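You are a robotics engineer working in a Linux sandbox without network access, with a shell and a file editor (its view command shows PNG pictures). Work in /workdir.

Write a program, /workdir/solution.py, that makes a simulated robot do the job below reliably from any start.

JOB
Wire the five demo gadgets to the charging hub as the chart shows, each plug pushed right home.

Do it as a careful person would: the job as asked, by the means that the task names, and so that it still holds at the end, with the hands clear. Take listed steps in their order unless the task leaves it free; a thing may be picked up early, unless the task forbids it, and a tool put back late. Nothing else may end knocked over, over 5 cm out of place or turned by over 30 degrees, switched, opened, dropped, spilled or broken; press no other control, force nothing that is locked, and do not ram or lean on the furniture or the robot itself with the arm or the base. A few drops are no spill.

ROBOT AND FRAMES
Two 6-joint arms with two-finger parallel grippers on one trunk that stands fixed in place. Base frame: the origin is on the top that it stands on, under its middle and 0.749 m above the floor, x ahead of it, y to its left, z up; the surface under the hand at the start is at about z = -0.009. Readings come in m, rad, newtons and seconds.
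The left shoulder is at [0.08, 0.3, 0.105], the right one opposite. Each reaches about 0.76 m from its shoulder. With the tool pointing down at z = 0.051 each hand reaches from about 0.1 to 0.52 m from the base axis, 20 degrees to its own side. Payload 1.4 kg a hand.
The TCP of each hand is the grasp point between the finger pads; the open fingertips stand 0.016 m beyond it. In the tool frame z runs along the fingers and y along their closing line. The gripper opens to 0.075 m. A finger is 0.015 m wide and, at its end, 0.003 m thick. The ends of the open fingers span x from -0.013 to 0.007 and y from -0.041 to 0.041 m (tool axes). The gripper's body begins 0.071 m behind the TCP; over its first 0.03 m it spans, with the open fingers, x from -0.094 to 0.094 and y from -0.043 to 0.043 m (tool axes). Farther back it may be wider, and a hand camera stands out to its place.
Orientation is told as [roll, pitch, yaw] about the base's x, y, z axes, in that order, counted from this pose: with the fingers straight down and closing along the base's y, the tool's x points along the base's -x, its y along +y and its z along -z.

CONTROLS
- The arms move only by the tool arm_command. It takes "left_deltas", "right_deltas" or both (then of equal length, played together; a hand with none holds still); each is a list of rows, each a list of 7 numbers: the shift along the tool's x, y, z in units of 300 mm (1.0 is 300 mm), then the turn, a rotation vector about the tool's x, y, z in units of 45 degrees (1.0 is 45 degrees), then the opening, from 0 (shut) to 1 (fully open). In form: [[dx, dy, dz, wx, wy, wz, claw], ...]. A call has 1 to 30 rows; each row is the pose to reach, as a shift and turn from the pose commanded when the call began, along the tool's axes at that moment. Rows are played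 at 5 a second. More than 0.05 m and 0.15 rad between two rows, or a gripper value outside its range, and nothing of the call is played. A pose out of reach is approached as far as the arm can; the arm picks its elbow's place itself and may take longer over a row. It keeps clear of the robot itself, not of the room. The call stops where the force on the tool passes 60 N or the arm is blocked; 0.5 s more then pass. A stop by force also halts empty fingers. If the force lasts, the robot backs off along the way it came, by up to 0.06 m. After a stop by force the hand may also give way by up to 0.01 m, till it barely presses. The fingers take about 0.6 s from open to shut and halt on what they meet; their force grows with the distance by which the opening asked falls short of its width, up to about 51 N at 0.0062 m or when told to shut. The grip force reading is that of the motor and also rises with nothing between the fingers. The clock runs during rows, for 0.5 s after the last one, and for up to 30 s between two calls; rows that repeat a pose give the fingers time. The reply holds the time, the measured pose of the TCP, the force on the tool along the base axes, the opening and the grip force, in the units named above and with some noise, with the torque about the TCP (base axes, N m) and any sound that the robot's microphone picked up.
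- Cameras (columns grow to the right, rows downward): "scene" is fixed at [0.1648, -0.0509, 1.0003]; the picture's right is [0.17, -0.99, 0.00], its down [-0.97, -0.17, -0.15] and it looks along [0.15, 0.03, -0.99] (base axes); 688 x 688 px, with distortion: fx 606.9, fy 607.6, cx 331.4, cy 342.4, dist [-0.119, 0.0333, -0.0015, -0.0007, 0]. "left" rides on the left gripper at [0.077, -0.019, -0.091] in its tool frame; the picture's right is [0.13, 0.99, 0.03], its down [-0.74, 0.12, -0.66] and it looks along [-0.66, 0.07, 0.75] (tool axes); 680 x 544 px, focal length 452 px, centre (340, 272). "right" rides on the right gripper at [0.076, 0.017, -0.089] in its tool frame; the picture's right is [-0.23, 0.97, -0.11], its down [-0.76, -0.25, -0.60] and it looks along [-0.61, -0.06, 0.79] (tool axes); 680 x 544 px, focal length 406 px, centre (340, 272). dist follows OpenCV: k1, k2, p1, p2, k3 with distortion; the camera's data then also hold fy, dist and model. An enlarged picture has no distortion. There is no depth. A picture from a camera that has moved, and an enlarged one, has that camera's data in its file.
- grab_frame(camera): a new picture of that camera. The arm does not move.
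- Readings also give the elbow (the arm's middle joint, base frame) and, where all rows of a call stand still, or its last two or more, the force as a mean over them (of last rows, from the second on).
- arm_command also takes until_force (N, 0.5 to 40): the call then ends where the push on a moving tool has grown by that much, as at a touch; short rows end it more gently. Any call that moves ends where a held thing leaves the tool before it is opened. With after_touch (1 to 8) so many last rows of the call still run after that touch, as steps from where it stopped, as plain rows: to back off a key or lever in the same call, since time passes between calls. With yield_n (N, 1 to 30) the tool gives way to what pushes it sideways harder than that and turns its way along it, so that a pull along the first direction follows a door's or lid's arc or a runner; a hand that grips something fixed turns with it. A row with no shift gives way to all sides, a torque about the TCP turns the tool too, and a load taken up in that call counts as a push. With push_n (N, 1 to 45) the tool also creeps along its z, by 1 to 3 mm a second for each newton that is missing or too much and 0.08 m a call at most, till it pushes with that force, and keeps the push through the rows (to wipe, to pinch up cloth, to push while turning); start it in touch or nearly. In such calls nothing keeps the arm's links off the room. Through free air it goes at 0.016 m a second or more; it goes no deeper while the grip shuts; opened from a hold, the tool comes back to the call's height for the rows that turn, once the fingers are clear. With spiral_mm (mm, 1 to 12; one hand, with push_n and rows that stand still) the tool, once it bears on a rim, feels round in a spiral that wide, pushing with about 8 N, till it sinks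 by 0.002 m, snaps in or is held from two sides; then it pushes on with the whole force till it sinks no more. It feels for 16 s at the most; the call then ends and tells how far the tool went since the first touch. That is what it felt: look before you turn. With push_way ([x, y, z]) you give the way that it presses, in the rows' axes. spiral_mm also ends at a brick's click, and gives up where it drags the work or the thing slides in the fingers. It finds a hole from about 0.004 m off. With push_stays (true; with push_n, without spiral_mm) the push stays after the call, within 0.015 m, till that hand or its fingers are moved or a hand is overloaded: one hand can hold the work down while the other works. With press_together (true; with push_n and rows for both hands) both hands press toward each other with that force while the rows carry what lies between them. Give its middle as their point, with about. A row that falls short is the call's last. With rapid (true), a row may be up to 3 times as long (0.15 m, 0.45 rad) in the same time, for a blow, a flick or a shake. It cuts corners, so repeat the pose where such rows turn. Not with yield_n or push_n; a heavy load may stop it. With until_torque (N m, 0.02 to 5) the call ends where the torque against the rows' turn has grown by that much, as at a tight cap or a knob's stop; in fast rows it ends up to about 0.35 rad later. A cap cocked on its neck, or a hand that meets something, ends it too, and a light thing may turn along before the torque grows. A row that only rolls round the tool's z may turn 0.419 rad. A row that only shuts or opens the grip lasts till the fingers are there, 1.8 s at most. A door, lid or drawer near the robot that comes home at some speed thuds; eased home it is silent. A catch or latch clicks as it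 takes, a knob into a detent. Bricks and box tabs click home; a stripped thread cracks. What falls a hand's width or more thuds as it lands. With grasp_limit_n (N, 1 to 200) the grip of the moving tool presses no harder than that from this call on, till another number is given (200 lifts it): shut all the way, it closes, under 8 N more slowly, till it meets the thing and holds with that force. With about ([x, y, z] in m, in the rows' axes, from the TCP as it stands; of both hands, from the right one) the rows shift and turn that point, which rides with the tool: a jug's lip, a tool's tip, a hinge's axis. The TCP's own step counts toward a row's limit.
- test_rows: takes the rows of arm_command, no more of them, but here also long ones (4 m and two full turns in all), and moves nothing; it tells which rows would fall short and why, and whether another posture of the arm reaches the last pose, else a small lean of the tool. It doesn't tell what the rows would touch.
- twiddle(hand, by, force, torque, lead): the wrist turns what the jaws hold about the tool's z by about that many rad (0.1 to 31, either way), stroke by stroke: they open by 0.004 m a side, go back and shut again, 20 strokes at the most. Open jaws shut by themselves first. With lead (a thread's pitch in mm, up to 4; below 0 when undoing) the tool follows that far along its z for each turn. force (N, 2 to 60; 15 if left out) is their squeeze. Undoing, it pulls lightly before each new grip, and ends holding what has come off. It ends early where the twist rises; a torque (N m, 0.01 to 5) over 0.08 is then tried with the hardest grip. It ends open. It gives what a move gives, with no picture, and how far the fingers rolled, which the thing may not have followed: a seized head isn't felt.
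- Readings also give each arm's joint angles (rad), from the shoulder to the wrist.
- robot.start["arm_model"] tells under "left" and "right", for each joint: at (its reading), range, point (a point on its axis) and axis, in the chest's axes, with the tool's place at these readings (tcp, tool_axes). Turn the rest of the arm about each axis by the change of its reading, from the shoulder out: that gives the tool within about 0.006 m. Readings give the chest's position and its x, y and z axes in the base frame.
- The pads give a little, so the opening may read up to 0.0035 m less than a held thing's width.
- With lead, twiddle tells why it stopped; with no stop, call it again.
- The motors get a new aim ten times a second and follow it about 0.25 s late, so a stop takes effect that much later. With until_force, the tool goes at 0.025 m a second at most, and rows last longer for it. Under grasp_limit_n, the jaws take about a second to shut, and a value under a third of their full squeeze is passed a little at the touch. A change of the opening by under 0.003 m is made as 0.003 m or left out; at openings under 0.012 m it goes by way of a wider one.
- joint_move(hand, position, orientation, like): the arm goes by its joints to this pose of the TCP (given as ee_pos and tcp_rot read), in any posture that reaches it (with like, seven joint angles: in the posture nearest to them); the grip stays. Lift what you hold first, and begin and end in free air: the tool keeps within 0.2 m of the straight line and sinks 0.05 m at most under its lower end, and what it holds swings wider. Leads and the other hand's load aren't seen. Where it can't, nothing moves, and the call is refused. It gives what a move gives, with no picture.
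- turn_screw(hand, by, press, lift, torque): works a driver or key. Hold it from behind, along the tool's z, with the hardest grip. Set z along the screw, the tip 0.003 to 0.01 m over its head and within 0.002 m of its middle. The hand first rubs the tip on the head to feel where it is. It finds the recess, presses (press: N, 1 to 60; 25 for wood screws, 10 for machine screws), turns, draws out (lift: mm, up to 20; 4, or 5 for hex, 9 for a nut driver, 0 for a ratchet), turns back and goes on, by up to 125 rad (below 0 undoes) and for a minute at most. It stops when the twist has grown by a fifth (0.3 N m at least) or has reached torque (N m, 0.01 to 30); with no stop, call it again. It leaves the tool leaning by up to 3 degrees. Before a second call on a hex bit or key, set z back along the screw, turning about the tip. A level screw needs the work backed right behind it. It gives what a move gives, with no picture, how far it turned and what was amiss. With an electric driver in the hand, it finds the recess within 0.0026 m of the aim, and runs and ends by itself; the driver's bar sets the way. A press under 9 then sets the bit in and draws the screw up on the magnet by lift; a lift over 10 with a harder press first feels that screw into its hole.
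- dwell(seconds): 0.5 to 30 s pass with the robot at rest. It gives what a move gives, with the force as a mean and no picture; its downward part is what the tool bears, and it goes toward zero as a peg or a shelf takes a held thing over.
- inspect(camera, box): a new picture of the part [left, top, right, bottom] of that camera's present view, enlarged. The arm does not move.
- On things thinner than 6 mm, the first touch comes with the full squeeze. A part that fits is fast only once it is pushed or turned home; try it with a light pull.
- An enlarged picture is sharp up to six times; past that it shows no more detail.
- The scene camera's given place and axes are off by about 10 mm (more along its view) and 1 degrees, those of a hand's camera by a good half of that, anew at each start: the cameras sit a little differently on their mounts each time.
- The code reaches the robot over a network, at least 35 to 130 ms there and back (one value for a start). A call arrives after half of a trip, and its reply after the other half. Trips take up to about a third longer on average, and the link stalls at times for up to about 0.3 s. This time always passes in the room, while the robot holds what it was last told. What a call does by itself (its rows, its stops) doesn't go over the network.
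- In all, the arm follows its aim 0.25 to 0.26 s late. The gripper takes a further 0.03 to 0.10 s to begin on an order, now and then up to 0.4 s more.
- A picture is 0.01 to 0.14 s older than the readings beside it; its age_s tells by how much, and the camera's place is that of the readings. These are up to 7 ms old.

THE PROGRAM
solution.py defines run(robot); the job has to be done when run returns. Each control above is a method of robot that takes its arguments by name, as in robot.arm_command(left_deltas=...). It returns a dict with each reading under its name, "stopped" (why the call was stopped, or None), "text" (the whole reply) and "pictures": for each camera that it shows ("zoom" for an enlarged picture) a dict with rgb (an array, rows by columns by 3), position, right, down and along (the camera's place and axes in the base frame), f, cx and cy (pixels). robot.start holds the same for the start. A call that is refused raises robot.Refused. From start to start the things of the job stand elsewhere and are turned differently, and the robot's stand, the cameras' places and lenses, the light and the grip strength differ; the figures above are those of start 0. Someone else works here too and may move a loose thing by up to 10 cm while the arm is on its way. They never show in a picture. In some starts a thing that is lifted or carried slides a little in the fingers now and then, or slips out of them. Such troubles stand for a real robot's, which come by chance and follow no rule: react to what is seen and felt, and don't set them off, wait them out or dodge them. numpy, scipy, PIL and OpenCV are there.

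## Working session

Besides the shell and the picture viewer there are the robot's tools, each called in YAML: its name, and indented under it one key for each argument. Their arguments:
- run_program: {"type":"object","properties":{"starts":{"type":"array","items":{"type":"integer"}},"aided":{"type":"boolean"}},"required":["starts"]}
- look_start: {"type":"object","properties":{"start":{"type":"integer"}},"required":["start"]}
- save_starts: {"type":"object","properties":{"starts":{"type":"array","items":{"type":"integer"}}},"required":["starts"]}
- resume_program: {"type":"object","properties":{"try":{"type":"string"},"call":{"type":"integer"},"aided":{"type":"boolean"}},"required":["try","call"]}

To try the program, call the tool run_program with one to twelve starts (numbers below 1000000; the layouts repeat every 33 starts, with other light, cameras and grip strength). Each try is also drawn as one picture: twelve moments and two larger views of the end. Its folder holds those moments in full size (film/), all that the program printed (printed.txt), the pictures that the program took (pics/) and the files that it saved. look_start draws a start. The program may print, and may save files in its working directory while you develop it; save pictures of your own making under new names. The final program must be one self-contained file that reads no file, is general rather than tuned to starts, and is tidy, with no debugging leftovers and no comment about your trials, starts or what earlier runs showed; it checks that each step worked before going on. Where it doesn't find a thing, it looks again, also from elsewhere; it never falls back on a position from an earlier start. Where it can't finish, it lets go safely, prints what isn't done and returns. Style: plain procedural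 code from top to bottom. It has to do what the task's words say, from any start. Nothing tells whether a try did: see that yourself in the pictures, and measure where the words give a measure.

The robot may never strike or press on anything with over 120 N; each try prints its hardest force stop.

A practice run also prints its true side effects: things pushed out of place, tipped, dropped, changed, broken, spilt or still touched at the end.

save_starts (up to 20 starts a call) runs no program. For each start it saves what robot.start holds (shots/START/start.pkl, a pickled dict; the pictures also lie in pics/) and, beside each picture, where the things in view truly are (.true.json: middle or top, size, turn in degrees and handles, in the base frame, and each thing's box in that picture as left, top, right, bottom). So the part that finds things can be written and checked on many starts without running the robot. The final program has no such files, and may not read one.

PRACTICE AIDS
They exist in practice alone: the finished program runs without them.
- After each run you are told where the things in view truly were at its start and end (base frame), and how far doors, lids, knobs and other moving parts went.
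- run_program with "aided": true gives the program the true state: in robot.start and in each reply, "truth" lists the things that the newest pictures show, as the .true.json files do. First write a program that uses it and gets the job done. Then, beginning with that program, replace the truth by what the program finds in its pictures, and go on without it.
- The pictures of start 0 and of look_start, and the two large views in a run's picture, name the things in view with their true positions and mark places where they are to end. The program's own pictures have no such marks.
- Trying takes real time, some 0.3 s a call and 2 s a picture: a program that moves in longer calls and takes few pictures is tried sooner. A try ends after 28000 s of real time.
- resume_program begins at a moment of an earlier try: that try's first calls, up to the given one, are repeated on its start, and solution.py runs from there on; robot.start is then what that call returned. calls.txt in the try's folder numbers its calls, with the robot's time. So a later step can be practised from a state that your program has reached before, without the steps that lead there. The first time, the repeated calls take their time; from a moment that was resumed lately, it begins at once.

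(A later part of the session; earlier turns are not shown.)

```bash
cd /workdir && ./final.sh && python3 dev/lint.py solution.py; cmp solution.py dev/snap/050/solution_final.txt && echo same; cat src/a_head.py src/k_act.py
```

```text
same
"""Wire the demo gadgets to the charging hub as the chart shows."""
import itertools

import cv2
import numpy as np
from scipy import ndimage, optimize
from scipy.spatial import KDTree
from scipy.spatial.transform import Rotation

MM = 0.001
DEG = np.pi / 180
UP = np.array([0.0, 0.0, 1.0])
FINGERS_DOWN = np.diag([-1.0, 1.0, -1.0])
FULL_OPENING = 0.075
FINGER_HEEL = np.array([6.0, 0.0, 16.0]) * MM      # the fingertips' corner on the camera's side (tool axes)
FINGERTIP = np.array([2.5, 0.0, 13.6]) * MM        # where their outline ends in that camera's view
FINGERTIP_THICKNESS = 2.5 * MM
JOINT_STIFFNESS = np.array([80.0, 80.0, 80.0, 80.0, 10.0, 10.0, 10.0])     # N m / rad
JOINT_SPREAD = np.array([1.2, 1.5, 0.0, 1.5, 2.5, 2.0, 2.5]) * DEG         # how far off their readings may be
CALIBRATION_SPREAD = np.r_[JOINT_SPREAD, JOINT_SPREAD, 0.005, DEG, 0.015, 0.015, 0.02]     # arms, table, camera above
USUAL_LAG = np.array([3.0, 0.0, 2.5]) * MM         # of a hand that moves ahead

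# Usual proportions of the plugs and their sockets; the scale of each kind is measured in the grip.
# A plug's sizes: its body's length, width, height and edge radius, and the length of its metal.
PLUG_SIZE = {"large": np.array([26.3, 16.0, 8.07, 2.38, 8.6]) * MM,
             "small": np.array([27.05, 13.0, 8.25, 2.39, 6.6]) * MM,
             "round": np.array([26.8, 11.0, 10.95, 2.5, 9.1]) * MM}
SOCKET_SIZE = {"large": np.array([13.0, 5.6]) * MM, "small": np.array([9.5, 3.7]) * MM,
               "round": np.array([6.7, 6.7]) * MM}
PORT_PITCH = 0.043
PORT_HEIGHT = 0.019
HUB_HEIGHT = 0.036
GADGET_SOCKET = np.array([0.066, 0.105, 0.065])    # behind the hub's face, from one to the next, over the table
FAR_ASIDE = 3.5 * PORT_PITCH
LABEL = np.array([-0.008, 0.0, -0.022])            # a gadget's label, from its socket
CHART = np.array([0.2, 0.0, 0.21])                 # where to look for the chart, from the hub
TABLE_MAP = np.moveaxis(np.mgrid[560:20:-1, 480:-480:-1, 2:3][..., 0], 0, -1) * MM
VIEWPOINTS = ((0.2, -0.1, -70, 15), (0.18, 0.0, 40, 3), (0.16, 0.12, 0, 5), (0.18, 0.14, -82, 5),
              (0.23, 0.32, -50, 5))                # of the left hand: x, y, heading and tilt in degrees
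CARRY_HEIGHT = 0.095
MEETING_HEIGHT = 0.13
HEEL_BEHIND = {"large": 5.5 * MM, "small": 10 * MM, "round": 7 * MM}       # the middle of a plug's body
PLUGGING_TILTS = {"large": (36, 29, 42), "small": (43,), "round": (40,)}   # degrees, the best first
TILT_AT_TALL_GADGET = np.array([10, 32]) * MM, np.array([50, 40]) * DEG    # by the heel's distance from its face
FIT_REACHES = (5, 4, 3, 2, 1.2, 0.7, 0.5)                                  # mm, round by round
HALF_ROLLED = np.array([35, 53]) * DEG             # between these, a plug can be taken as flat or as on edge
FINGER_PLAY = 0.008
PAD_GIVE = 0.001
SCALE_SPREAD = {"large": 0.03, "small": 0.005, "round": 0.05}
LEAD_LENGTH = 0.335                                # from plug to plug
CORD_REACH = 0.225
CORD_ROUND_CORNER = 0.33                           # its length, were its bend drawn out to a sharp corner
TRIAL_HEIGHTS = ((0,), (0, 0.9, -0.9), (0, 1.7, -1.7))     # mm over the socket as seen, after each sighting
SWAYS = (0.5, 1, 0.3, -0.5, -1, -0.3, 1, 2, 0.6, -1, -2, -0.6, 0)      # N
PUSHES = (19, 24, 29, 35)                                               # N
PULLS = (6, 12, 18, 24)                                                 # N
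MOST_TURNS = 24

# The hand as balls (tool x, y, z and radius), and what it has to keep out of as boxes (lowest and highest corner).
FINGER_BALLS = np.array([[5, 1.5, 15, 2], [-6, 1.5, 15, 2], [3, 3, 2, 3], [-18, 3, 2, 3], [2, 4, -10, 4],
                         [-28, 4, -10, 4], [0, 6, -24, 7], [-40, 6, -24, 7], [-3, 9, -38, 9], [-53, 9, -38, 9],
                         [-6, 13, -58, 13], [-80, 13, -58, 13]]) * MM
HAND_BALLS = np.array([[x, y, -88, 18] for x in (-78, -44, -10) for y in (-28, 28)]
                      + [[30, 0, -100, 18], [60, 0, -105, 18], [-44, 0, -120, 40]]) * MM
STAND_BOXES = [([-0.02, -0.02, -1], [0.02, 0.02, 1]), ([-0.045, -0.045, -1], [0.05, 0.045, 0.04]),    # camera pole
               ([-1, 0.19, -1], [0.105, 0.41, 0.02]), ([-1, 0.25, -1], [0.13, 0.35, 0.15]),           # own base
               ([-1, -0.41, -1], [0.105, -0.19, 0.02]), ([-1, -1, -1], [0.11, -0.22, 0.45])]          # other arm
RIG_BOXES = [([0.058, -0.27, -1], [1, 0.27, 0.05]), ([0.064, -0.25, -1], [1, 0.25, 0.19]),             # riser, gadgets
             ([0.16, -0.36, -1], [1, 0.36, 1])]                                                        # chart


# ---------------------------------------------------------------- geometry

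def turn(vector):
    return Rotation.from_rotvec(vector).as_matrix()


def turn_vector(matrix):
    return Rotation.from_matrix(matrix).as_rotvec()


def wrap(angle):
    return (angle + np.pi) % (2 * np.pi) - np.pi


def unit(vector):
    return vector / np.linalg.norm(vector, axis=-1, keepdims=True)


def heading_of(way):
    return np.arctan2(way[1], way[0])


def attitude(heading, tilt):
    """Tool axes with the fingers closing level and leaning ahead along the heading."""
    return turn(UP * heading) @ turn([0.0, -tilt, 0.0]) @ FINGERS_DOWN


def chain(first, second):
    """Product of two poses, each a place and a rotation."""
    return first[0] + first[1] @ second[0], first[1] @ second[1]


def inverse(pose):
    return -pose[1].T @ pose[0], pose[1].T
# ---------------------------------------------------------------- taking and laying down

def set_fingers(arm, opening):
    play(arm, [arm["aim"]] * 3, opening)


def pinch(arm, width):
    """Close the fingers on a thing so wide. A rolled hand rests on one finger, and gets time to sink as they close."""
    if abs(arm["aim"][1][2, 1]) > 0.1:
        set_fingers(arm, width + 0.002)
    set_fingers(arm, 0)


def roll_of(pose):
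    """How far a plug is rolled from lying on either broad side."""
    return wrap(2 * np.arctan2(pose[1][2, 1], pose[1][2, 2])) / 2


def grasp_pose(world, step, pose):
    """The hand's pose on a plug that lies so, following its slope and roll as far as the room and the plan allow."""
    arm, planned, roll = step["arm"], roll_of(step["spot"]), roll_of(pose)
    _, slope, heading = Rotation.from_matrix(pose[1]).as_euler("xyz")
    if step["action"] == "hand over":
        roll = np.clip(roll - np.copysign(90 * DEG, roll), -22 * DEG, 22 * DEG)
    else:
        most = np.clip(abs(roll) - 14 * DEG, 22 * DEG, 30 * DEG) * (abs(roll) < HALF_ROLLED[1])
        roll = np.clip(roll, -most, most)
    for share, steepest in itertools.product((1, 0.7, 0.3), (35, 22, 10) if step["action"] == "plug in" else (10,)):
        angles = planned if abs(planned) > DEG else share * roll, np.clip(slope, -3 * DEG, steepest * DEG), heading
        p, R = chain((pose[0], Rotation.from_euler("xyz", angles).as_matrix()), step["grip"])
        if joint_margin(arm, p, R) > 0.05 and clearance(world, arm, [(p, R)], 0.022)[0] > 0:
            break
    return p - arm["overreach"] * np.cross(R[:, 1], UP), R


def spot_plug(world, arm, job, expected):
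    """Pose of the job's plug under the hovering hand and how well it fits; None if it isn't there."""
    picture = look(arm, expected[0], 1.5)
    masks = colour_masks(picture["rgb"], world["hues"], 0.13)
    spot = thickest_spot(picture, masks[job["lead"]], masks.sum(0) - masks[job["lead"]], expected[0], 0.045)
    dump("spot", (picture, world["hues"], job, plug_size(world, job["kind"]), expected))  # DEV
    if spot is None:
        print("  no spot")  # DEV
        return None

    def best_fit(kind):
        hue, size = world["hues"][job["lead"]], plug_size(world, kind)
        best, spread = (None, None, 0), np.r_[0.02, 0.02, 0.01, np.array([12, 6, 15]) * DEG]
        for roll in (0, 30, -30) if kind == "round" else (0, 90, 45, -45):
            if best[2] < 0.78:
                R = expected[1] @ turn([roll * DEG, 0, 0])
                fit = fit_plug(picture, hue, size, (spot, R), (expected[0], R), spread)
                best = fit if fit[2] > best[2] * 1.12 else best
        return best

    own, other = best_fit(job["kind"]), other_end(world, job)
    rival = 0 if other["done"] else best_fit(other["kind"])[2]
    if own[2]: print("  spot", mm((own[0] - expected[0]) @ expected[1], 0), dg(turn_vector(expected[1].T @ own[1]), 0), own[2], rival)  # DEV
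    return None if own[2] < 0.25 or rival > max(own[2] + 0.1, 0.78) else (own[:2], own[2])


def across_width(world, arm, kind):
    """Whether the fingers have closed on a plug's width; a round one may be held by its edges too."""
    return -0.0015 < arm["gap"] + PAD_GIVE - plug_size(world, kind)[1] < (0.003 if kind == "round" else 0.0015)


def unrolled(R):
    """A held plug's axes, rolled so that its width lies along the fingers' closing line."""
    return R @ turn([np.arctan2(R[1, 2], R[1, 1]), 0, 0])


def held_plug(world, arm, job, held):
    """Pose of the plug in the hand's frame, starting from where it was; None if the fingers don't hold it."""
    kind, hue, size = job["kind"], world["hues"][job["lead"]], plug_size(world, job["kind"])
    if not across_width(world, arm, kind):
        print("  gap wrong", mm(arm["gap"]))  # DEV
        return None
    picture = look(arm, place_of(arm, arm["lean"] @ FINGER_HEEL), 3.2)
    hand = picture["p"], picture["R"]
    by_edges = kind == "round" and arm["gap"] > size[1]
    start = chain(hand, (held[0], held[1] @ turn([45 * DEG * by_edges, 0, 0])))
    spread = np.r_[0.005, 0.002, 0.004, np.array([12 if kind == "round" else 5, 8, 3]) * DEG]
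    *pose, agreement = fit_plug(picture, hue, size, start, start, spread, gripper_mask(picture, 0.001))
    dump("held", (picture, world["hues"][job["lead"]], size, start))  # DEV
    if agreement < 0.28:
        print("  held poor", agreement)  # DEV
        return None
    p, R = chain(inverse(hand), pose)
    eye, scale = arm["camera"]["position"] + arm["camera shift"], world["scale"][kind]
    if abs(R[1, 2]) < 0.05:
        # Held flat, the plug lies midway between the fingers; where it seems to lie aside, its size is misjudged.
        note_scale(world, kind, scale * (1 + np.clip(p[1] / eye[1], -0.05, 0.05)), 0.3 * MM / abs(eye[1]))
    held = eye + (p - eye) * world["scale"][kind] / scale, unrolled(R) if kind == "round" else R
    print("  held", mm(heel_and_tilt(held)[0]), dg(turn_vector(R.T @ FINGERS_DOWN)), agreement, "gap", mm(arm["gap"]), round(world["scale"][kind], 3))  # DEV
    return held


def heel_and_tilt(held):
    """The fingers' heel in the frame of the plug that they hold, and how far they lean along it."""
    p, R = inverse(held)
    return p + R @ FINGER_HEEL, np.arctan2(R[0, 2], -R[2, 2])


def grip_error(held, grip):
    """How far the plug sits from where it should in the fingers; up to 1 is good."""
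    (heel, tilt), (right_heel, right_tilt) = heel_and_tilt(held), heel_and_tilt(inverse(grip))
    along, _, up = heel - right_heel
    return max(along / 0.0035, -along / 0.004, up / 0.0022, abs(held[1][1, 2]) / 0.3,
               (right_tilt - tilt) / (8 * DEG), (tilt - right_tilt) / (46 * DEG - right_tilt))


def close_on_plug(world, job, step, pose):
    """Find the plug anew from just above it, and close the fingers on it. Returns its pose in the hand, or None."""
    arm, size, grasp = step["arm"], plug_size(world, job["kind"]), grasp_pose(world, step, pose)
    way = line(arm["aim"], grasp, 0.02) + [(grasp[0] - 0.008 * UP, grasp[1]), raised(grasp)]
    if min(joint_margin(arm, *each) for each in way) < 0.02 or not can_follow(arm, way):
        print("  out of reach")  # DEV
        note_failure(job, step["action"] + arm["name"])
        return None
    close_in(arm, grasp, size[1] + FINGER_PLAY)
    picture = look(arm, pose[0], 2.6)
    hue, spread = world["hues"][job["lead"]], np.r_[0.006, 0.006, 0.006, np.array([6, 3, 4]) * DEG]
    before = pose  # DEV
    *pose, agreement = fit_plug(picture, hue, size, pose, pose, spread, gripper_mask(picture, 0.001))
    print("  refit", mm((pose[0] - before[0]) @ before[1]), dg(turn_vector(before[1].T @ pose[1])), agreement); dump("refit", (picture, world["hues"][job["lead"]], size, before))  # DEV
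    grasp = grasp_pose(world, step, pose)
    if agreement < 0.2 or joint_margin(arm, *grasp) < 0.02:
        return None
    lower(arm, grasp, -0.001 if step["action"] == "take over" else 0.0015)
    pinch(arm, size[1])
    return chain(inverse(grasp), pose)


def take_plug(world, job, step, pose):
    """Take the plug by its body, again if it sits badly for plugging in. Returns its pose in the hand, or None."""
    arm, action, kind = step["arm"], step["action"], job["kind"]
    for tolerance in (1, 1.3, np.inf):
        held = close_on_plug(world, job, step, pose)
        if held is None:
            return None
        hand, size = (arm["p"], arm["R"]), plug_size(world, kind)
        if action == "hand over" and arm["gap"] > size[2] + 0.002:
            print("  gap flat")  # DEV
            note_failure(job, "flat")
            return None
        if action in ("shift", "drag", "hand over"):
            if (0.0008 if action == "hand over" else 0.0055) < arm["gap"] < size[1] + 0.003:
                if not across_width(world, arm, kind): print("  gap odd", mm(arm["gap"]), dg(roll_of(pose)))  # DEV
                return held
        elif across_width(world, arm, kind):
            if action == "plug in":
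                move(arm, hand[0] + 0.03 * UP, step=0.012)
            held = held[0], unrolled(held[1])
            seen = held_plug(world, arm, job, held)
            if seen:
                arm["overreach"] += 0.5 * np.clip(heel_and_tilt(seen)[0][0] + HEEL_BEHIND[kind], -0.005, 0.005)
            if not seen or grip_error(seen, step["grip"]) < tolerance:
                return (seen or held) if across_width(world, arm, kind) else None
            if action == "plug in":
                lower(arm, hand, -0.001)
            pose = chain((arm["p"], arm["R"]), seen)
        elif action == "plug in" and abs(arm["gap"] + PAD_GIVE - size[2]) < 0.001:
            print("  gap edge")  # DEV
            note_failure(job, "on edge")
            return None
        if not across_width(world, arm, kind): print("  gap", mm(arm["gap"])); dump("badgap", look(arm, place_of(arm, FINGER_HEEL), 2.5))  # DEV
        set_fingers(arm, size[1] + FINGER_PLAY)
    return None


def take_cord(world, arm, job, spot, grip):
    """Close the fingers on the job's cord near this spot."""
    picture = look(arm, spot[0], 1.5)
    across = np.arange(-35, 35.1, 0.5)
    area = patch(spot[0], heading_of(spot[1][:, 0]), np.arange(-4, 5), across)
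    mask = colour_masks(picture["rgb"], [world["hues"][job["lead"]]])[0]
    cover = ndimage.gaussian_filter1d(sample(mask, project(picture, area)).mean(0), 3)
    best = np.argmax(cover - 0.005 * np.abs(across))
    print("  cord at", across[best], round(float(cover[best]), 2))  # DEV
    if cover[best] < 0.3:
        return False
    grasp = chain((area[4, best], spot[1]), grip)
    close_in(arm, grasp, 0.018)
    lower(arm, grasp, 0.02)
    pinch(arm, 0.005)
    print("  cord gap", mm(arm["gap"]))  # DEV
    return arm["gap"] < 0.005


def let_go(arm):
    """Open the fingers a little and draw them back along their length."""
    set_fingers(arm, max(arm["gap"] + 0.01, 0.016))
    move(arm, arm["aim"][0] - 0.03 * arm["aim"][1][:, 2], step=0.01)


def back_off(world, arm):
    """Draw the hand straight back from the sockets."""
    move(arm, arm["p"] - world["rig"]["axes"][:, 0] * max(in_rig(world, arm["p"])[0] + 0.1, 0), step=0.02)


def lay_down(world, arm, pose, height):
    """Carry what the hand holds at this height to the pose, and leave it on the table."""
    if travel(world, arm, (pose[0] + 0.02 * UP, pose[1]), height=height):
        lower(arm, pose, 0.02)
    let_go(arm)


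def lay_plug(world, arm, pose, grip, height):
    """Lay a plug down from behind, so that its cord trails in line with it."""
    ahead = chain(pose, inverse(grip))[1][:, 0]
    starts = [(pose[0] - run * ahead + 0.03 * UP, pose[1]) for run in (0.07, 0.05, 0.03)]
    start = next((each for each in starts if strain(world, arm, each) < 0.7 and within_reach(world, arm, each)), None)
    if start:
        travel(world, arm, start, height=height)
    lay_down(world, arm, pose, 0.03 if start else height)


def put_back(world, job, arm, grip, spot):
    """Lay a plug that didn't go in where it can be taken again, or else at the spot that it came from."""
    pose = laying_pose(world, arm, laying_places(world, job), grip)[1]
    lay_plug(world, arm, pose if pose and within_reach(world, arm, pose) else chain(spot, grip), grip, CARRY_HEIGHT)


# ---------------------------------------------------------------- plugging in

def plugging_pose(world, arm, job, held, tip_place):
    """The tool's pose that holds the plug square to the sockets with its tip here, and that tip in the tool's frame.

    The hand leans back a little more where it would meet a tall gadget before the plug is home.
    """
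    size, (heel, tilt) = plug_size(world, job["kind"]), heel_and_tilt(held)
    needed = np.interp(size[0] / 2 - heel[0], *TILT_AT_TALL_GADGET) * (job["kind"] == "small")
    axes = world["rig"]["axes"] @ turn([0, -np.clip(needed - tilt, 0, 3 * DEG), 0])
    tip = chain((np.zeros(3), arm["lean"]), chain(held, (np.array([size[0] / 2 + size[4], 0, 0]), np.eye(3))))
    return chain((tip_place, axes), inverse(tip)), tip[0]


def sighting_offset(world, arm, job, held):
    """Where to set the plug's tip on the face so that the camera sees the socket over the plug, between the fingers."""
    size = plug_size(world, job["kind"])
    eye = (arm["camera"]["position"] + arm["camera shift"] - held[0]) @ held[1]
    notch = np.array([0, 0, (size[2] + SOCKET_SIZE[job["kind"]][1]) / 2 + 0.0018])
    stretch = (size[0] / 2 + size[4] - eye[0]) / (size[0] / 2 - np.array([0, 0.01, 0]) - eye[0])
    return world["rig"]["axes"] @ ((eye + (notch - eye) * stretch) * [0, -1, -1])


def pass_loops(world, arm, job):
    """Carry the plug round the finished loops that lie over its cord, so that it doesn't wrap them."""
    if any(lies_under(world, job, lead) and link_cost(world, job["lead"], lead) > 1 for lead in finished_leads(world)):
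        rig = world["rig"]
        start = in_rig(world, arm["p"])[1]
        for v in (0.7 * start + 0.3 * job["socket"][1], 0.25 * start + 0.75 * np.clip(job["socket"][1], -0.1, 0.1)):
            p = np.maximum(rig["origin"] + rig["axes"] @ [-0.2, v, 0.05], [0.15, -1, -1])
            pose = p, attitude(heading_of(outward(arm, p)), 35 * DEG)
            if cord_reaches(world, job, p, -0.03) and strain(world, arm, pose) < 0.7 and within_reach(world, arm, pose):
                print("  around")  # DEV
                travel(world, arm, pose, height=p[2])


def viewing_poses(world, arm, job, held, socket):
    """Poses that hold the plug aside from its socket. Those near the arm's base come last, and nearer the socket."""
    axes, aside, poses = world["rig"]["axes"], -np.sign(arm["camera"]["position"][1]), []
    for u, v, w in ((-35, 24, 13 if job["kind"] == "large" else 20), (-35, -38, 30), (-30, 40, 25), (-45, 25, 45)):
        p, R = plugging_pose(world, arm, job, held, socket + axes @ [u, v * aside, w] * MM)[0]
        lack = max(0.005 - clearance({"table": world["table"]}, arm, [(p, R)], arm["gap"])[0], 0)
        poses.append((lack, (p + axes[:, 0] * min(lack, -u * MM - 0.016), R)))
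    return [pose for _, pose in sorted(poses, key=lambda choice: choice[0])]


def first_look(world, arm, job, held):
    """Hold the plug aside and find its socket. Returns the plug's pose in the hand, the socket and the camera's place.

    A socket that cords hide from all sides is taken to be in line with the others, until it is seen from close by.
    """
    rig, kind = world["rig"], job["kind"]
    expected, best = arm["origin"] + rig["axes"] @ job["socket"], (0.63, None, None)
    for pose in viewing_poses(world, arm, job, held, expected):
        travel(world, arm, pose)
        take_lean(arm, rig)
        seen = held_plug(world, arm, job, held)
        picture = look(arm, expected, 3.5)
        socket, score = find_socket(picture, rig, kind, world["scale"][kind], expected, 0.02)
        print("  socket", mm((socket - expected) @ rig["axes"]), round(float(score), 2)); dump("first", (picture, rig, kind, world["scale"][kind], expected))  # DEV
        if score < 0.8:
            socket = on_face(rig, picture["position"], socket, expected)
        confirmed = best[1] is not None and np.linalg.norm(((socket - best[1]) @ rig["axes"])[1:]) < 0.006
        best = max(best, (score, socket, picture["position"]), key=lambda sighting: sighting[0])
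        if arm["gap"] < 0.006 or (seen and (best[0] > 0.75 or confirmed)):
            break
    return (seen, expected, picture["position"]) if best[1] is None else (seen, *best[1:])


def sight_socket(world, arm, job, held, socket, eye):
    """Set the plug's tip on the face under the socket, and find the socket anew from there.

    None if something holds the hand back.
    """
    rig, kind = world["rig"], job["kind"]
    log = []  # DEV
    for _ in range(5):
        pose, tip = plugging_pose(world, arm, job, held, socket + sighting_offset(world, arm, job, held))
        error = poke(arm, pose, tip, rig["axes"][:, 0]) @ rig["axes"]
        socket = on_face(rig, eye, socket, place_of(arm, tip))
        log.append(mm(error))  # DEV
        if (np.abs(error) < [0.002, 0.0012, 0.0012]).all() or np.linalg.norm(error) > 0.025:
            break
    print("  sight", *log)  # DEV
    if np.linalg.norm(error) > 0.01:
        return None
    picture = look(arm, socket - 0.008 * UP, 3.2)
    p, R = chain((picture["p"], picture["R"]), held)
    body = cv2.convexHull(project(picture, p + body_points(plug_size(world, kind)) @ R.T).astype(np.int32))
    hidden = cv2.fillConvexPoly(gripper_mask(picture, 0.0004), body, 1)
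    seen, score = find_socket(picture, rig, kind, world["scale"][kind], socket, 0.006, hidden)
    print("  close", mm((seen - socket) @ rig["axes"]), round(float(score), 2)); dump("close", (picture, rig, kind, world["scale"][kind], socket, seen, held))  # DEV
    return seen if score > 0.56 else socket


def push_home(world, arm, job, held, target):
    """Set the plug's tip on the target, wiggle it in and push. Returns "home", "stuck" or "missed"."""
    axes = world["rig"]["axes"]
    inward, left, _ = axes.T
    pose, tip = plugging_pose(world, arm, job, held, target)

    def depth():
        return (place_of(arm, tip) - target) @ inward

    def push(*efforts):
        aims = []
        for ahead, aside, nod in efforts:
            R = turn(-left * nod * DEG) @ pose[1]
            resting = target + arm["lag"] + depth() * inward - R @ tip, R
            aims.append(wound_up(arm, resting, tip, ahead * inward + aside * left))
        play(arm, through([arm["aim"]] + aims))
        log.append((efforts[len(efforts) // 2][0], *mm((place_of(arm, tip) - target) @ axes)))  # DEV

    log = []  # DEV
    for count in range(6):
        error = poke(arm, pose, tip, inward) @ axes
        log.append(mm(error))  # DEV
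        if error[0] > 0.0012 or (np.abs(error[1:]) < np.array([1.0, 0.5]) * (1 + 0.15 * count) * MM).all():
            break
    print("  poke", *log); log = []  # DEV
    snaps, rim = arm["heard"].count("snap"), np.clip(error[0], -0.0008, 0) + 0.001
    push(*[(2, sway, 0) for sway in SWAYS], *[(force, 0, 0) for force in (5, 8, 11, 14, 14)])
    for force in PUSHES + (None,):
        push((6, 0, 0), (2, 0, 0))
        if arm["heard"].count("snap") > snaps or depth() < rim or force is None:
            break
        nod = 3 * (force > PUSHES[0])
        push((force / 2, 0, -nod), (force, 0, -nod), (force, 1.5, nod), (force, -1.5, nod), (PUSHES[0], 0, 0))
    outcome = "home" if arm["heard"].count("snap") > snaps else "stuck" if force is None else "missed"
    print("  push", outcome, *log, spy(world, arm, job, outcome))  # DEV
    push((0, 0, 0))
    for force in PULLS:
        if outcome != "home" and depth() > rim - 0.0005:
            push((-force / 2, 0, 0), (-force, 1, 0), (-force, -1, 0), (-force, 0, 0))
            print("  pulled", mm(depth()))  # DEV
    return outcome


def plug_in(world, arm, job, held, grip):
    """Bring the held plug to its socket and push it home."""
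    arm["lag"] = world["rig"]["axes"] @ USUAL_LAG
    pass_loops(world, arm, job)
    for heights in TRIAL_HEIGHTS:
        held, socket, eye = first_look(world, arm, job, held)
        if not held or grip_error(held, grip) > 1.8:
            break
        socket = sight_socket(world, arm, job, held, socket, eye)
        if socket is None:
            break
        for height in heights:
            outcome = push_home(world, arm, job, held, socket + UP * height * MM)
            if outcome == "home":
                return True
            if outcome == "stuck":
                break
        move(arm, arm["p"] - 0.02 * world["rig"]["axes"][:, 0], arm["R"], 0.01)
    return False


# ---------------------------------------------------------------- one step

def pick_up(world, job, step):
    """Take hold at the planned spot. Returns the plug's pose in the hand or whether the cord is held."""
    arm, action = step["arm"], step["action"]
    arm["lean"] = np.eye(3)
    if not travel(world, arm, hover_pose(chain(step["spot"], step["grip"])), 0.03):
        return None
    if action == "tug":
        return take_cord(world, arm, job, step["spot"], step["grip"])
    end = other_end(world, job) if action == "drag" else job
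    pose, agreement = spot_plug(world, arm, end, step["spot"]) or (None, 0)
    if action == "take over":
        return pose and take_plug(world, job, step, pose)
    if pose is None:
        note_failure(end, "not there")
        return None
    if end is job and its_turn(world, job) and job["kind"] != "round" and agreement > 0.75:
        roll, standing = abs(roll_of(pose)), on_edge(world, job)
        if roll < HALF_ROLLED[0] if standing else roll > HALF_ROLLED[1]:
            note_failure(job, "flat" if standing else "on edge")
            return None
    return take_plug(world, end, step, pose)


def hand_over(world, job, step):
    """Pass the plug to the other hand and return its pose there, or lay it down again and return None."""
    giver, taker = step["arm"], step["next"]["arm"]
    if travel(world, giver, step["next"]["offer"]):
        held = pick_up(world, job, step["next"])
        print("  handed", bool(held))  # DEV
        empty = giver if held else taker
        let_go(empty)
        move(empty, empty["aim"][0] - 0.04 * empty["aim"][1][:, 2])
        park(world, empty)
        if held:
            return held
    put_back(world, job, giver, step["grip"], step["spot"])
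    return None


def carry_out(world, job, step):
    """Do one planned step, and note where it failed."""
    arm, grip, action = step["arm"], step["grip"], step["action"]
    note_failure(job, action + arm["name"])
    held = pick_up(world, job, step)
    if not held:
        return let_go(arm)
    job["misses"] = [miss for miss in job["misses"] if miss[1] not in ("on edge", "flat")]
    if action in ("tug", "drag"):
        return lay_down(world, arm, step["lay"], 0.035)
    if action == "shift":
        return lay_plug(world, arm, step["lay"], grip, 0.055)
    if action == "hand over":
        arm, grip, held = step["next"]["arm"], step["next"]["grip"], hand_over(world, job, step)
    if held and grip_error(held, grip) < 1.6 and plug_in(world, arm, job, held, grip):
        job["done"] = True
        let_go(arm)
    elif held and arm["gap"] > 0.005:
        put_back(world, job, arm, grip, step["spot"])
    elif held and arm["gap"] > 0.0005:
        back_off(world, arm)
        let_go(arm)
```

```bash
cd /workdir && cat src/b_arm.py src/h_motion.py src/l_run.py; cat dev/e50.py; cat /tmp/e50.py
```

```text
# ---------------------------------------------------------------- arms

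def make_arm(robot, name):
    """Link lengths, joint zeros and present state of one arm."""
    model = robot.start["arm_model"][name]
    chest = np.array(robot.start["chest position"])
    point, axis = np.array(model["point"]) + chest, np.array(model["axis"])
    tcp, axes = np.array(model["tcp"]) + chest, np.array(model["tool_axes"]).T
    wrist = point[6] + axis[6] * ((point[5] - point[6]) @ axis[6])
    arm = {
        "robot": robot, "name": name, "side": np.sign(point[0, 1]), "base": point[0] * [1, 1, 0],
        "shoulder": (np.linalg.norm((point[1] - point[0])[:2]), point[1, 2]),
        "links": np.linalg.norm(np.diff([point[1], point[3], point[4], wrist], axis=0), axis=1),
        "wrist": axes.T @ (wrist - tcp), "range": np.array(model["range"]), "zero": np.zeros(7),
        "sign": np.sign([axis[0, 2], -1, 0, -1, -1, axis[5, 0], axis[6, 2]]),
        "opening": FULL_OPENING, "heard": "", "lean": np.eye(3), "leans": [], "camera shift": np.zeros(3),
        "errors": np.zeros(7), "overreach": 0.0,
    }
    arm["zero"] = np.array(model["at"]) - joint_angles(arm, tcp, axes)
    note_readings(arm, robot.start)
    arm["aim"] = arm["p"], arm["R"]
    arm["camera"] = moved(robot.start["pictures"][name], inverse(arm["aim"]))
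    return arm


def note_readings(arm, reply):
    name = arm["name"]
    R = Rotation.from_euler("xyz", reply[name + "_tcp_rot"]).as_matrix() @ FINGERS_DOWN
    arm["p"], arm["R"] = offset_pose(arm, (np.array(reply[name + "_ee_pos"]), R), arm["errors"])
    arm["gap"] = reply[name + "_gripper_width"]
    arm["force"] = np.array(reply[name + "_contact_force"])
    arm["t"] = reply["t"]
    arm["heard"] += " ".join(line for line in reply["text"].splitlines() if line.startswith("heard"))


def joint_angles(arm, p, R):
    """Joint angles for a tool pose, or None beyond the arm's length."""
    w = p + R @ arm["wrist"] - arm["base"]
    yaw = np.arctan2(w[1], w[0])
    c, s = np.cos(yaw), np.sin(yaw)
    L = np.array([[c, s, 0], [-s, c, 0], [0, 0, 1]]) @ R
    side, dip = np.arcsin(np.clip(L[1, 2], -1, 1)), np.arctan2(L[2, 2], L[0, 2])
    upper, fore, link = arm["links"]
    r = np.hypot(w[0], w[1]) - link * np.cos(dip) - arm["shoulder"][0]
    z = w[2] - link * np.sin(dip) - arm["shoulder"][1]
    cosine = (r * r + z * z - upper * upper - fore * fore) / (2 * upper * fore)
    if abs(cosine) > 1:
        return None
    bend = -np.arccos(cosine)
    lift = np.arctan2(z, r) - np.arctan2(fore * np.sin(bend), upper + fore * cosine)
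    ahead = np.array([-np.sin(dip), 0, np.cos(dip)])
    roll = np.arctan2(-ahead @ L[:, 1], -ahead @ L[:, 0])
    return arm["zero"] + arm["sign"] * np.array([yaw, lift, 0, bend, dip - lift - bend, side, roll])


def tool_pose(arm, q):
    yaw, lift, _, bend, nod, side, roll = (q - arm["zero"]) * arm["sign"]
    slopes = np.cumsum([lift, bend, nod])
    dip = slopes[2]
    wrist = [arm["shoulder"][0] + arm["links"] @ np.cos(slopes), 0, arm["shoulder"][1] + arm["links"] @ np.sin(slopes)]
    z = np.array([np.cos(side) * np.cos(dip), np.sin(side), np.cos(side) * np.sin(dip)])
    x = turn(-z * roll) @ [np.sin(dip), 0, -np.cos(dip)]
    R = turn(UP * yaw) @ np.column_stack([x, np.cross(z, x), z])
    return turn(UP * yaw) @ wrist + arm["base"] - R @ arm["wrist"], R


def offset_pose(arm, pose, offsets):
    """The tool's pose with the joints turned on by these angles."""
    q = joint_angles(arm, *pose)
    return pose if q is None else tool_pose(arm, q + offsets)


def joint_margin(arm, p, R):
    """Angle left to the nearest joint limit; negative out of reach."""
    q = joint_angles(arm, p, R)
    if q is None:
        return -1.0
    spare = np.minimum(q - arm["range"][:, 0], arm["range"][:, 1] - q)
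    return min(spare[arm["sign"] != 0].min(), q[3] - arm["zero"][3] - 0.3)


def as_rows(arm, poses):
    """The arguments that send the arm through these poses."""
    (p0, R0), *poses = (offset_pose(arm, pose, -arm["errors"]) for pose in [arm["aim"]] + poses)
    rows = [np.r_[R0.T @ (p - p0) / 0.3, turn_vector(R0.T @ R) / (45 * DEG), arm["opening"] / FULL_OPENING].tolist()
            for p, R in poses]
    return {arm["name"] + "_deltas": rows}


def can_follow(arm, poses):
    some = poses[::-(len(poses) // 30 + 1)][::-1]
    return arm["name"] + " hand would fall short" not in arm["robot"].test_rows(**as_rows(arm, some))["text"]


def play(arm, poses, opening=None):
    """Move through the poses. False if the robot stopped short."""
    if opening is not None:
        arm["opening"] = opening
    for first in range(0, len(poses), 30):
        part = poses[first:first + 30]
        try:
            reply = arm["robot"].arm_command(**as_rows(arm, part))
        except arm["robot"].Refused:
            print("STOPPED refused")  # DEV
            return False
        note_readings(arm, reply)
        if reply["stopped"] or "out of reach" in reply["text"]:
            print("STOPPED", [l[l.find("("):][:70] for l in reply["text"].splitlines() if "stopped" in l or "out of reach" in l], mm(arm["p"], 0))  # DEV
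            arm["aim"] = arm["p"], arm["R"]
            return False
        arm["aim"] = part[-1]
    return True


def line(start, end, step):
    """Poses along a straight line, at most one step apart."""
    (p0, R0), (p1, R1) = start, end
    w = turn_vector(R1 @ R0.T)
    count = int(max(np.linalg.norm(p1 - p0) / step, np.linalg.norm(w) / 0.125)) + 1
    return [(p0 + (p1 - p0) * k / count, turn(w * k / count) @ R0) for k in range(1, count + 1)]


def move(arm, p, R=None, step=0.03, opening=None):
    return play(arm, line(arm["aim"], (p, arm["aim"][1] if R is None else R), step), opening)


def swing(arm, start, end, step):
    """Poses of a long move: the wrist turns joint by joint, the tool keeps as straight as the joints allow."""
    q0, q1 = joint_angles(arm, *start), joint_angles(arm, *end)
    if q0 is None or q1 is None:
        return line(start, end, step)
    parts = np.linspace(0, 1, 241)[1:]
    arc = [tool_pose(arm, q0 + (q1 - q0) * t) for t in parts]
    least = min(joint_margin(arm, *start), joint_margin(arm, *end), 0.06) - 0.02
    for straight in (1.0, 0.7, 0.4, 0.0):
        path = [(p + straight * (start[0] + (end[0] - start[0]) * t - p), R) for t, (p, R) in zip(parts, arc)]
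        if all(joint_margin(arm, *pose) > least for pose in path[::12]):
            break
    poses = [start]
    for pose, (p, R) in zip(path, path[1:]):
        if np.linalg.norm(p - poses[-1][0]) > step or np.linalg.norm(R - poses[-1][1]) > 0.18:
            poses.append(pose)
    return poses[1:] + [end]


# ---------------------------------------------------------------- moving about

def obstacles(world, arm):
    """Boxes to keep the hand out of, each a pose with its lowest and highest corner."""
    base = UP * world["table"], np.diag([1.0, arm["side"], 1.0])
    boxes = [(base, *box) for box in STAND_BOXES]
    if "rig" in world:
        rig = world["rig"]
        frame, half = (rig["origin"], rig["axes"]), 2.6 * rig["pitch"]
        boxes += [(frame, *box) for box in RIG_BOXES + [([0, -half, -1], [0.06, half, HUB_HEIGHT])]]
        for job in world["jobs"]:
            if job["done"]:
                boxes.append((frame, job["socket"] - [0.04, 0.008, 1], job["socket"] + [0, 0.008, 0.005]))
    return boxes


def clearance(world, arm, poses, gap):
    """For each pose, the least distance between the hand and the obstacles."""
    p, R = map(np.array, zip(*poses))
    eye = arm["camera"]["position"] + arm["camera shift"] - 0.012 * arm["camera"]["along"]
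    finger = FINGER_BALLS + [0, gap / 2, 0, 0]
    balls = np.vstack([finger, finger * [1, -1, 1, 1], HAND_BALLS, np.r_[eye, 0.018], np.r_[arm["wrist"], 0.04]])
    centres = p[:, None] + balls[:, :3] @ R.transpose(0, 2, 1)
    wrist = centres[:, -1:]
    motor, forearm = wrist + 0.065 * outward(arm, wrist) + 0.02 * UP, wrist - 0.08 * outward(arm, wrist) + 0.08 * UP
    centres, radii = np.hstack([centres, motor, forearm]), np.r_[balls[:, 3], 0.045, 0.04]
    least = np.full(len(p), np.inf)
    for (origin, axes), low, high in obstacles(world, arm):
        local = (centres - origin) @ axes
        beyond = np.maximum(low - local, local - high)
        distance = np.linalg.norm(np.maximum(beyond, 0), axis=2) + np.minimum(beyond.max(2), 0)
        least = np.minimum(least, (distance - radii).min(1))
    return least


def raised(pose, height=CARRY_HEIGHT):
    return np.maximum(pose[0], [-np.inf, -np.inf, height]), pose[1]


def outward(arm, point):
    return unit((point - arm["base"]) * [1, 1, 0])


def routes(world, arm, goal, height=CARRY_HEIGHT):
    """Ways that rise, cross to above the goal and come down; the one that keeps the hand clearest first."""
    start, end = raised(arm["aim"], height), raised(goal, height)
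    middle = np.array([0.26, 0.1 * arm["side"], 0.0])
    inward = [(p + np.clip(middle - p, -0.06, 0.06) * [1, 1, 0], R) for p, R in (start, end)]
    ways = []
    for stops in ([], inward[:1], inward[1:], inward, [(p + 0.04 * UP, R) for p, R in inward]):
        points = [start] + stops + [end]
        poses = [pose for a, b in zip(points, points[1:]) for pose in swing(arm, a, b, 0.035)]
        if min(joint_margin(arm, *pose) for pose in poses) > 0 or not stops:
            tight = np.maximum(0.03 - clearance(world, arm, poses, arm["gap"]), 0)
            ways.append((tight.max() + 0.002 * len(stops), poses))
    if min(r[0] for r in ways) > 0.028: print("TIGHT ROUTE", mm([r[0] for r in ways]))  # DEV
    ways.sort(key=lambda way: way[0])
    return [line(arm["aim"], start, 0.025) + across + line(end, goal, 0.02)
            for tight, across in ways if tight <= max(ways[0][0], 0.028)]


def within_reach(world, arm, pose):
    """Whether the robot lets the hand go to the pose, even a little lower and nearer to itself."""
    goal = pose[0] - 0.012 * outward(arm, pose[0]) - [0.006, 0, 0.01], pose[1]
    return any(can_follow(arm, way) for way in routes(world, arm, goal))


def get_clear(world, arm):
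    """Take a short step in whichever way the robot allows, when the arm is too near its body to go on."""
    p, R = arm["aim"]
    steps = [(p + 0.035 * turn(UP * way * DEG) @ outward(arm, p) + rise * UP, turn(UP * swivel) @ R)
             for rise in (0.025, 0.005) for swivel in (0, 0.3, -0.3) for way in (0, 50, -50, 100, -100)]
    room = np.minimum(clearance(world, arm, [(p, R)] + steps, arm["gap"]), 0.005)
    for step, after in zip(steps, room[1:]):
        if after >= room[0] and can_follow(arm, line((p, R), step, 0.045)):
            return move(arm, *step, 0.045)


def travel(world, arm, goal, opening=None, height=CARRY_HEIGHT):
    """Go to the goal by the first route that the robot allows. False if the hand didn't get there."""
    for _ in range(3):
        ways = routes(world, arm, goal, height)
        way = next((way for way in ways if can_follow(arm, way)), None)
        if way or can_follow(arm, ways[0][:len(ways[0]) // 2]) or not get_clear(world, arm):
            return play(arm, way or ways[0], opening)
        print("GOT CLEAR")  # DEV
    return False


def park(world, arm):
    """Take the hand out to its own side, clear of the table and of the view from above."""
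    goal = np.array([0.17, 0.5 * arm["side"], 0.15]), attitude(0.5 * arm["side"], 0.2)
    for height in (CARRY_HEIGHT, 0.13, 0.16):
        if np.linalg.norm(arm["p"] - goal[0]) > 0.03:
            travel(world, arm, goal, height=height)
            if np.linalg.norm(arm["p"] - goal[0]) > 0.015:
                print("PARK OFF", mm(arm["p"] - goal[0]))  # DEV
                arm["aim"] = arm["p"], arm["R"]


def place_of(arm, point):
    return arm["p"] + arm["R"] @ point


def close_in(arm, pose, opening):
    """Come to just over a grasp, allowing for how far the hand hangs under its aim."""
    move(arm, pose[0] + UP * (0.02 + max(arm["aim"][0][2] - arm["p"][2], 0)), pose[1], 0.012, opening)


def lower(arm, pose, beyond):
    """Let the fingertips down to this pose and so much beyond, or until something stops them."""
    goal = pose[0] + pose[1] @ FINGER_HEEL - beyond * UP
    p = arm["aim"][0] + (arm["aim"][1] - pose[1]) @ FINGER_HEEL
    log = []  # DEV
    for count in range(16):
        error = goal - place_of(arm, FINGER_HEEL)
        over_it = count > 1 or np.linalg.norm(error[:2]) < max(0.002, -error[2] - 0.014)
        p = p + error * [0.8, 0.8, 0] + UP * over_it * np.clip(0.6 * error[2], -0.006, -0.003)
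        move(arm, p, pose[1], 0.005)
        height = (place_of(arm, FINGER_HEEL) - goal)[2]
        log.append(mm(place_of(arm, FINGER_HEEL) - goal))  # DEV
        stalled = over_it and count > 0 and beyond + 0.013 > height > -error[2] - 0.0007
        if height < 0 or arm["p"][2] - p[2] > (0.007 if stalled else 0.019):
            break
    print("  lower", log[0], [x[2] for x in log], log[-1], mm(arm["p"][2] - p[2]))  # DEV


def wound_up(arm, pose, point, force):
    """The aim that winds up the joints' springs so that a point of the tool, held at this pose, pushes so hard."""
    q = joint_angles(arm, *pose)
    if q is None:
        return pose
    places = np.array([chain(tool_pose(arm, q + change), (point, np.eye(3)))[0] for change in 1e-5 * np.eye(8, 7)])
    levers = (places[:7] - places[7]) / 1e-5
    low, high = arm["range"].T
    return tool_pose(arm, np.clip(q + levers @ force / JOINT_STIFFNESS, low + 0.02, high - 0.02))


def through(poses):
    return [pose for start, end in zip(poses, poses[1:]) for pose in line(start, end, 0.025)]


def poke(arm, pose, tip, way):
    """Back off, run in to the pose and lean on what is there. Returns how far the tip ends from its place."""
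    p, R = pose[0] + arm["lag"], pose[1]
    run_in = [(p - way * back * MM, R) for back in (16, 16, 10, 5, 2, 0)]
    play(arm, through([arm["aim"]] + run_in + [wound_up(arm, (p, R), tip, force * way) for force in (1, 2)]))
    error = place_of(arm, tip) - pose[0] - R @ tip
    arm["lag"] = arm["lag"] - 0.55 * np.clip(error - way * (error @ way), -0.004, 0.004)
    return error
# ---------------------------------------------------------------- the job

def empty_hands(world):
    """Leave whatever the hands hold on the table in front of the hub."""
    for arm in sorted(world["arms"], key=lambda arm: -arm["opening"]):
        if arm["opening"] == 0 and other_arm(world, arm)["opening"] == 0:
            let_go(arm)
        elif arm["opening"] == 0:
            back_off(world, arm)
            lay_down(world, arm, (np.r_[arm["p"][:2], world["table"] + 0.016], arm["aim"][1]), 0.035)
        park(world, arm)


def choose_step(world, pending):
    """The least awkward job whose plug isn't very hard to get at, and its step; that is None if no job has one."""
    ranked = sorted(((awkwardness(world, job), job) for job in pending), key=lambda choice: choice[0])
    best = np.inf, ranked[-1][1], None
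    for cost, job in ranked:
        if cost >= best[0]:
            break
        if not job["plug"] or (not job["plug"]["score"] and job["turns"] % 3 == 2):
            print("LOOK WITH HANDS")  # DEV
            look_with_hands(world)
        step = job["plug"] and plan_step(world, job)
        if step:
            best = min(best, (cost + 2 * max(step["cost"] - 4, 0), job, step), key=lambda choice: choice[0])
        if not step or step["cost"] > 4: print("NO PLAN", job["name"], step and step["cost"])  # DEV
    return best[1:]


def wire_up(world):
    """Plug in one plug after another, looking at the table anew before each step."""
    while True:
        look_from_above(world)
        pending = [job for job in world["jobs"] if not job["done"] and job["turns"] < MOST_TURNS
                   and (its_turn(world, job) or hemmed_in(world, job))]
        if not pending:
            return
        job, step = choose_step(world, pending)
        report(world, job, step, pending)  # DEV
        job["turns"] += 1 if step else 3
        try:
            if step:
                carry_out(world, job, step)
        except (world["robot"].Refused, ValueError, cv2.error) as trouble:
            print(f"Broke off a step for {job['name']}: {trouble}")
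            print(traceback.format_exc())  # DEV
            empty_hands(world)
        print("RESULT", job["name"], job["done"])  # DEV


def run(robot):
    world = {"robot": robot, "arms": [make_arm(robot, name) for name in ("left", "right")],
             "view": robot.start["pictures"]["scene"], "view's error": (np.zeros(3), np.eye(3)), "table": 0.0,
             "scale": dict.fromkeys(PLUG_SIZE, 1.0), "gadgets": {}, "jobs": [],
             "scale weight": {kind: spread ** -2 for kind, spread in SCALE_SPREAD.items()}}
    try:
        missing = take_stock(world)
        if missing:
            print(f"Nothing is wired: could not find {missing}.")
        else:
            wire_up(world)
        for arm in world["arms"]:
            park(world, arm)
    except (robot.Refused, ValueError, cv2.error) as trouble:
        print(f"Gave up the wiring: {trouble}")
        print(traceback.format_exc())  # DEV
    for job in world["jobs"]:
        if not job["done"]:
            print(f"Not plugged in: {job['name']}.")
def run(robot):
    robot.start = dict(robot.start, pictures=robot.grab_frame(camera="right")["pictures"])
    arm = make_arm(robot, "right"); arm["opening"] = 0
    axes = turn(UP * -11.5 * DEG); inward, left, _ = axes.T
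    rest = arm["p"].copy(), arm["R"].copy(); tip = rest[1].T @ (0.025 * inward - 0.008 * UP); t0 = place_of(arm, tip)
    def push(*efforts):
        aims = []
        for ahead, aside, nod, yaw in efforts:
            R = turn(-left * nod * DEG + UP * yaw * DEG) @ rest[1]
            aims.append(wound_up(arm, (t0 - R @ tip, R), tip, (ahead - 2) * inward + aside * left))
        play(arm, through([arm["aim"]] + aims))
        robot.grab_frame(camera="right"); t = robot.truth["purple large plug"]
        builtins.print(efforts[-2:], mm((arm["aim"][0] - rest[0]) @ axes), mm((place_of(arm, tip) - t0) @ axes), arm["force"], t["centre"], t["yaw"], t["tilt"], arm["heard"])
    push((10, 0, 0, 0), (24, 0, 0, 0), (24, 0, 0, 0))
    push((30, 0, 0, 0), (35, 0, 0, 0), (35, 0, 0, 0))
    push((24, 0, 0, 5), (24, 0, 0, 5))
    push((24, 0, 0, -5), (24, 0, 0, -5))
    push((24, 0, 0, 10), (24, 0, 0, 10))
    push((24, 0, 0, -10), (24, 0, 0, -10))
    push((24, 8, 0, 0), (24, 8, 0, 0))
    push((24, -8, 0, 0), (24, -8, 0, 0))
    push((24, 0, 6, 0), (24, 0, 6, 0))
    push((24, 0, -6, 0), (24, 0, -6, 0))
    push((24, 0, 0, 0), (10, 0, 0, 0), (2, 0, 0, 0))
    let_go(arm)
import numpy as np
# per start: hub plugs y r g b p ; gadget plugs y r g b p (mm)
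D={104:([313,8,17,312,-32,16,311,-74,16,310,-113,17,309,-155,17],[373,30,64,376,134,63,366,-178,64,370,-75,64,365,-283,64]),
66:([357,77,10,364,37,10,371,-3,9,379,-43,10,386,-84,10],[411,110,58,392,212,57,448,-96,58,429,7,57,467,-197,57]),
68:([378,-43,11,374,-83,12,370,-125,11,366,-165,12,363,-206,12],[441,-27,59,448,77,59,422,-234,58,429,-130,60,409,-337,59]),
77:([397,75,19,390,33,19,384,-9,19,377,-51,19,371,-94,19],[461,84,65,475,186,67,429,-122,66,443,-19,65,411,-224,65]),
80:([345,101,12,354,61,12,363,20,12,372,-19,12,381,-60,13],[397,135,61,375,237,60,442,-68,61,421,33,59,467,-169,59]),
83:([380,49,17,372,7,18,364,-34,18,357,-77,17,349,-119,17],[447,55,63,462,158,65,408,-149,63,424,-47,63,385,-250,64]),
84:([359,84,19,357,41,20,355,-3,19,352,-46,20,350,-91,20],[424,97,65,427,201,66,414,-111,65,416,-7,66,405,-212,66]),
90:([383,66,9,375,26,9,367,-14,9,359,-53,9,349,-94,9],[447,76,57,465,178,58,405,-128,57,424,-26,57,382,-230,56]),
91:([400,109,11,390,69,12,379,32,12,370,-9,12,360,-49,12],[461,116,60,489,217,59,409,-85,60,437,15,59,385,-186,59]),
93:([298,98,12,297,57,12,297,16,12,296,-25,12,294,-67,12],[361,119,59,359,223,60,357,-89,59,356,14,59,353,-194,59]),
94:([415,139,12,407,97,12,399,56,12,391,12,12,383,-30,12],[479,144,58,498,247,58,440,-59,59,459,43,58,420,-161,58]),
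67:([378,109,10,370,70,10,364,29,10,357,-11,11,350,-51,11],[438,122,59,457,224,58,403,-84,59,422,19,58,386,-186,58])}
np.set_printoptions(precision=1,suppress=True,linewidth=200)
for s,(h,g) in D.items():
    h=np.reshape(h,(5,3)).astype(float); g=np.reshape(g,(5,3)).astype(float)
    v=(g[1]-g[4])[:2]; v/=np.hypot(*v); u=np.array([v[1],-v[0]]); o=np.median(h[:,:2]@u); c=np.mean(h[:,:2]@v)
    print(s,'hub depth',h[:,:2]@u-o,'v',(h[:,:2]@v-c).round(),'| gadget depth',g[:,:2]@u-o,'v',(g[:,:2]@v-c).round())
```

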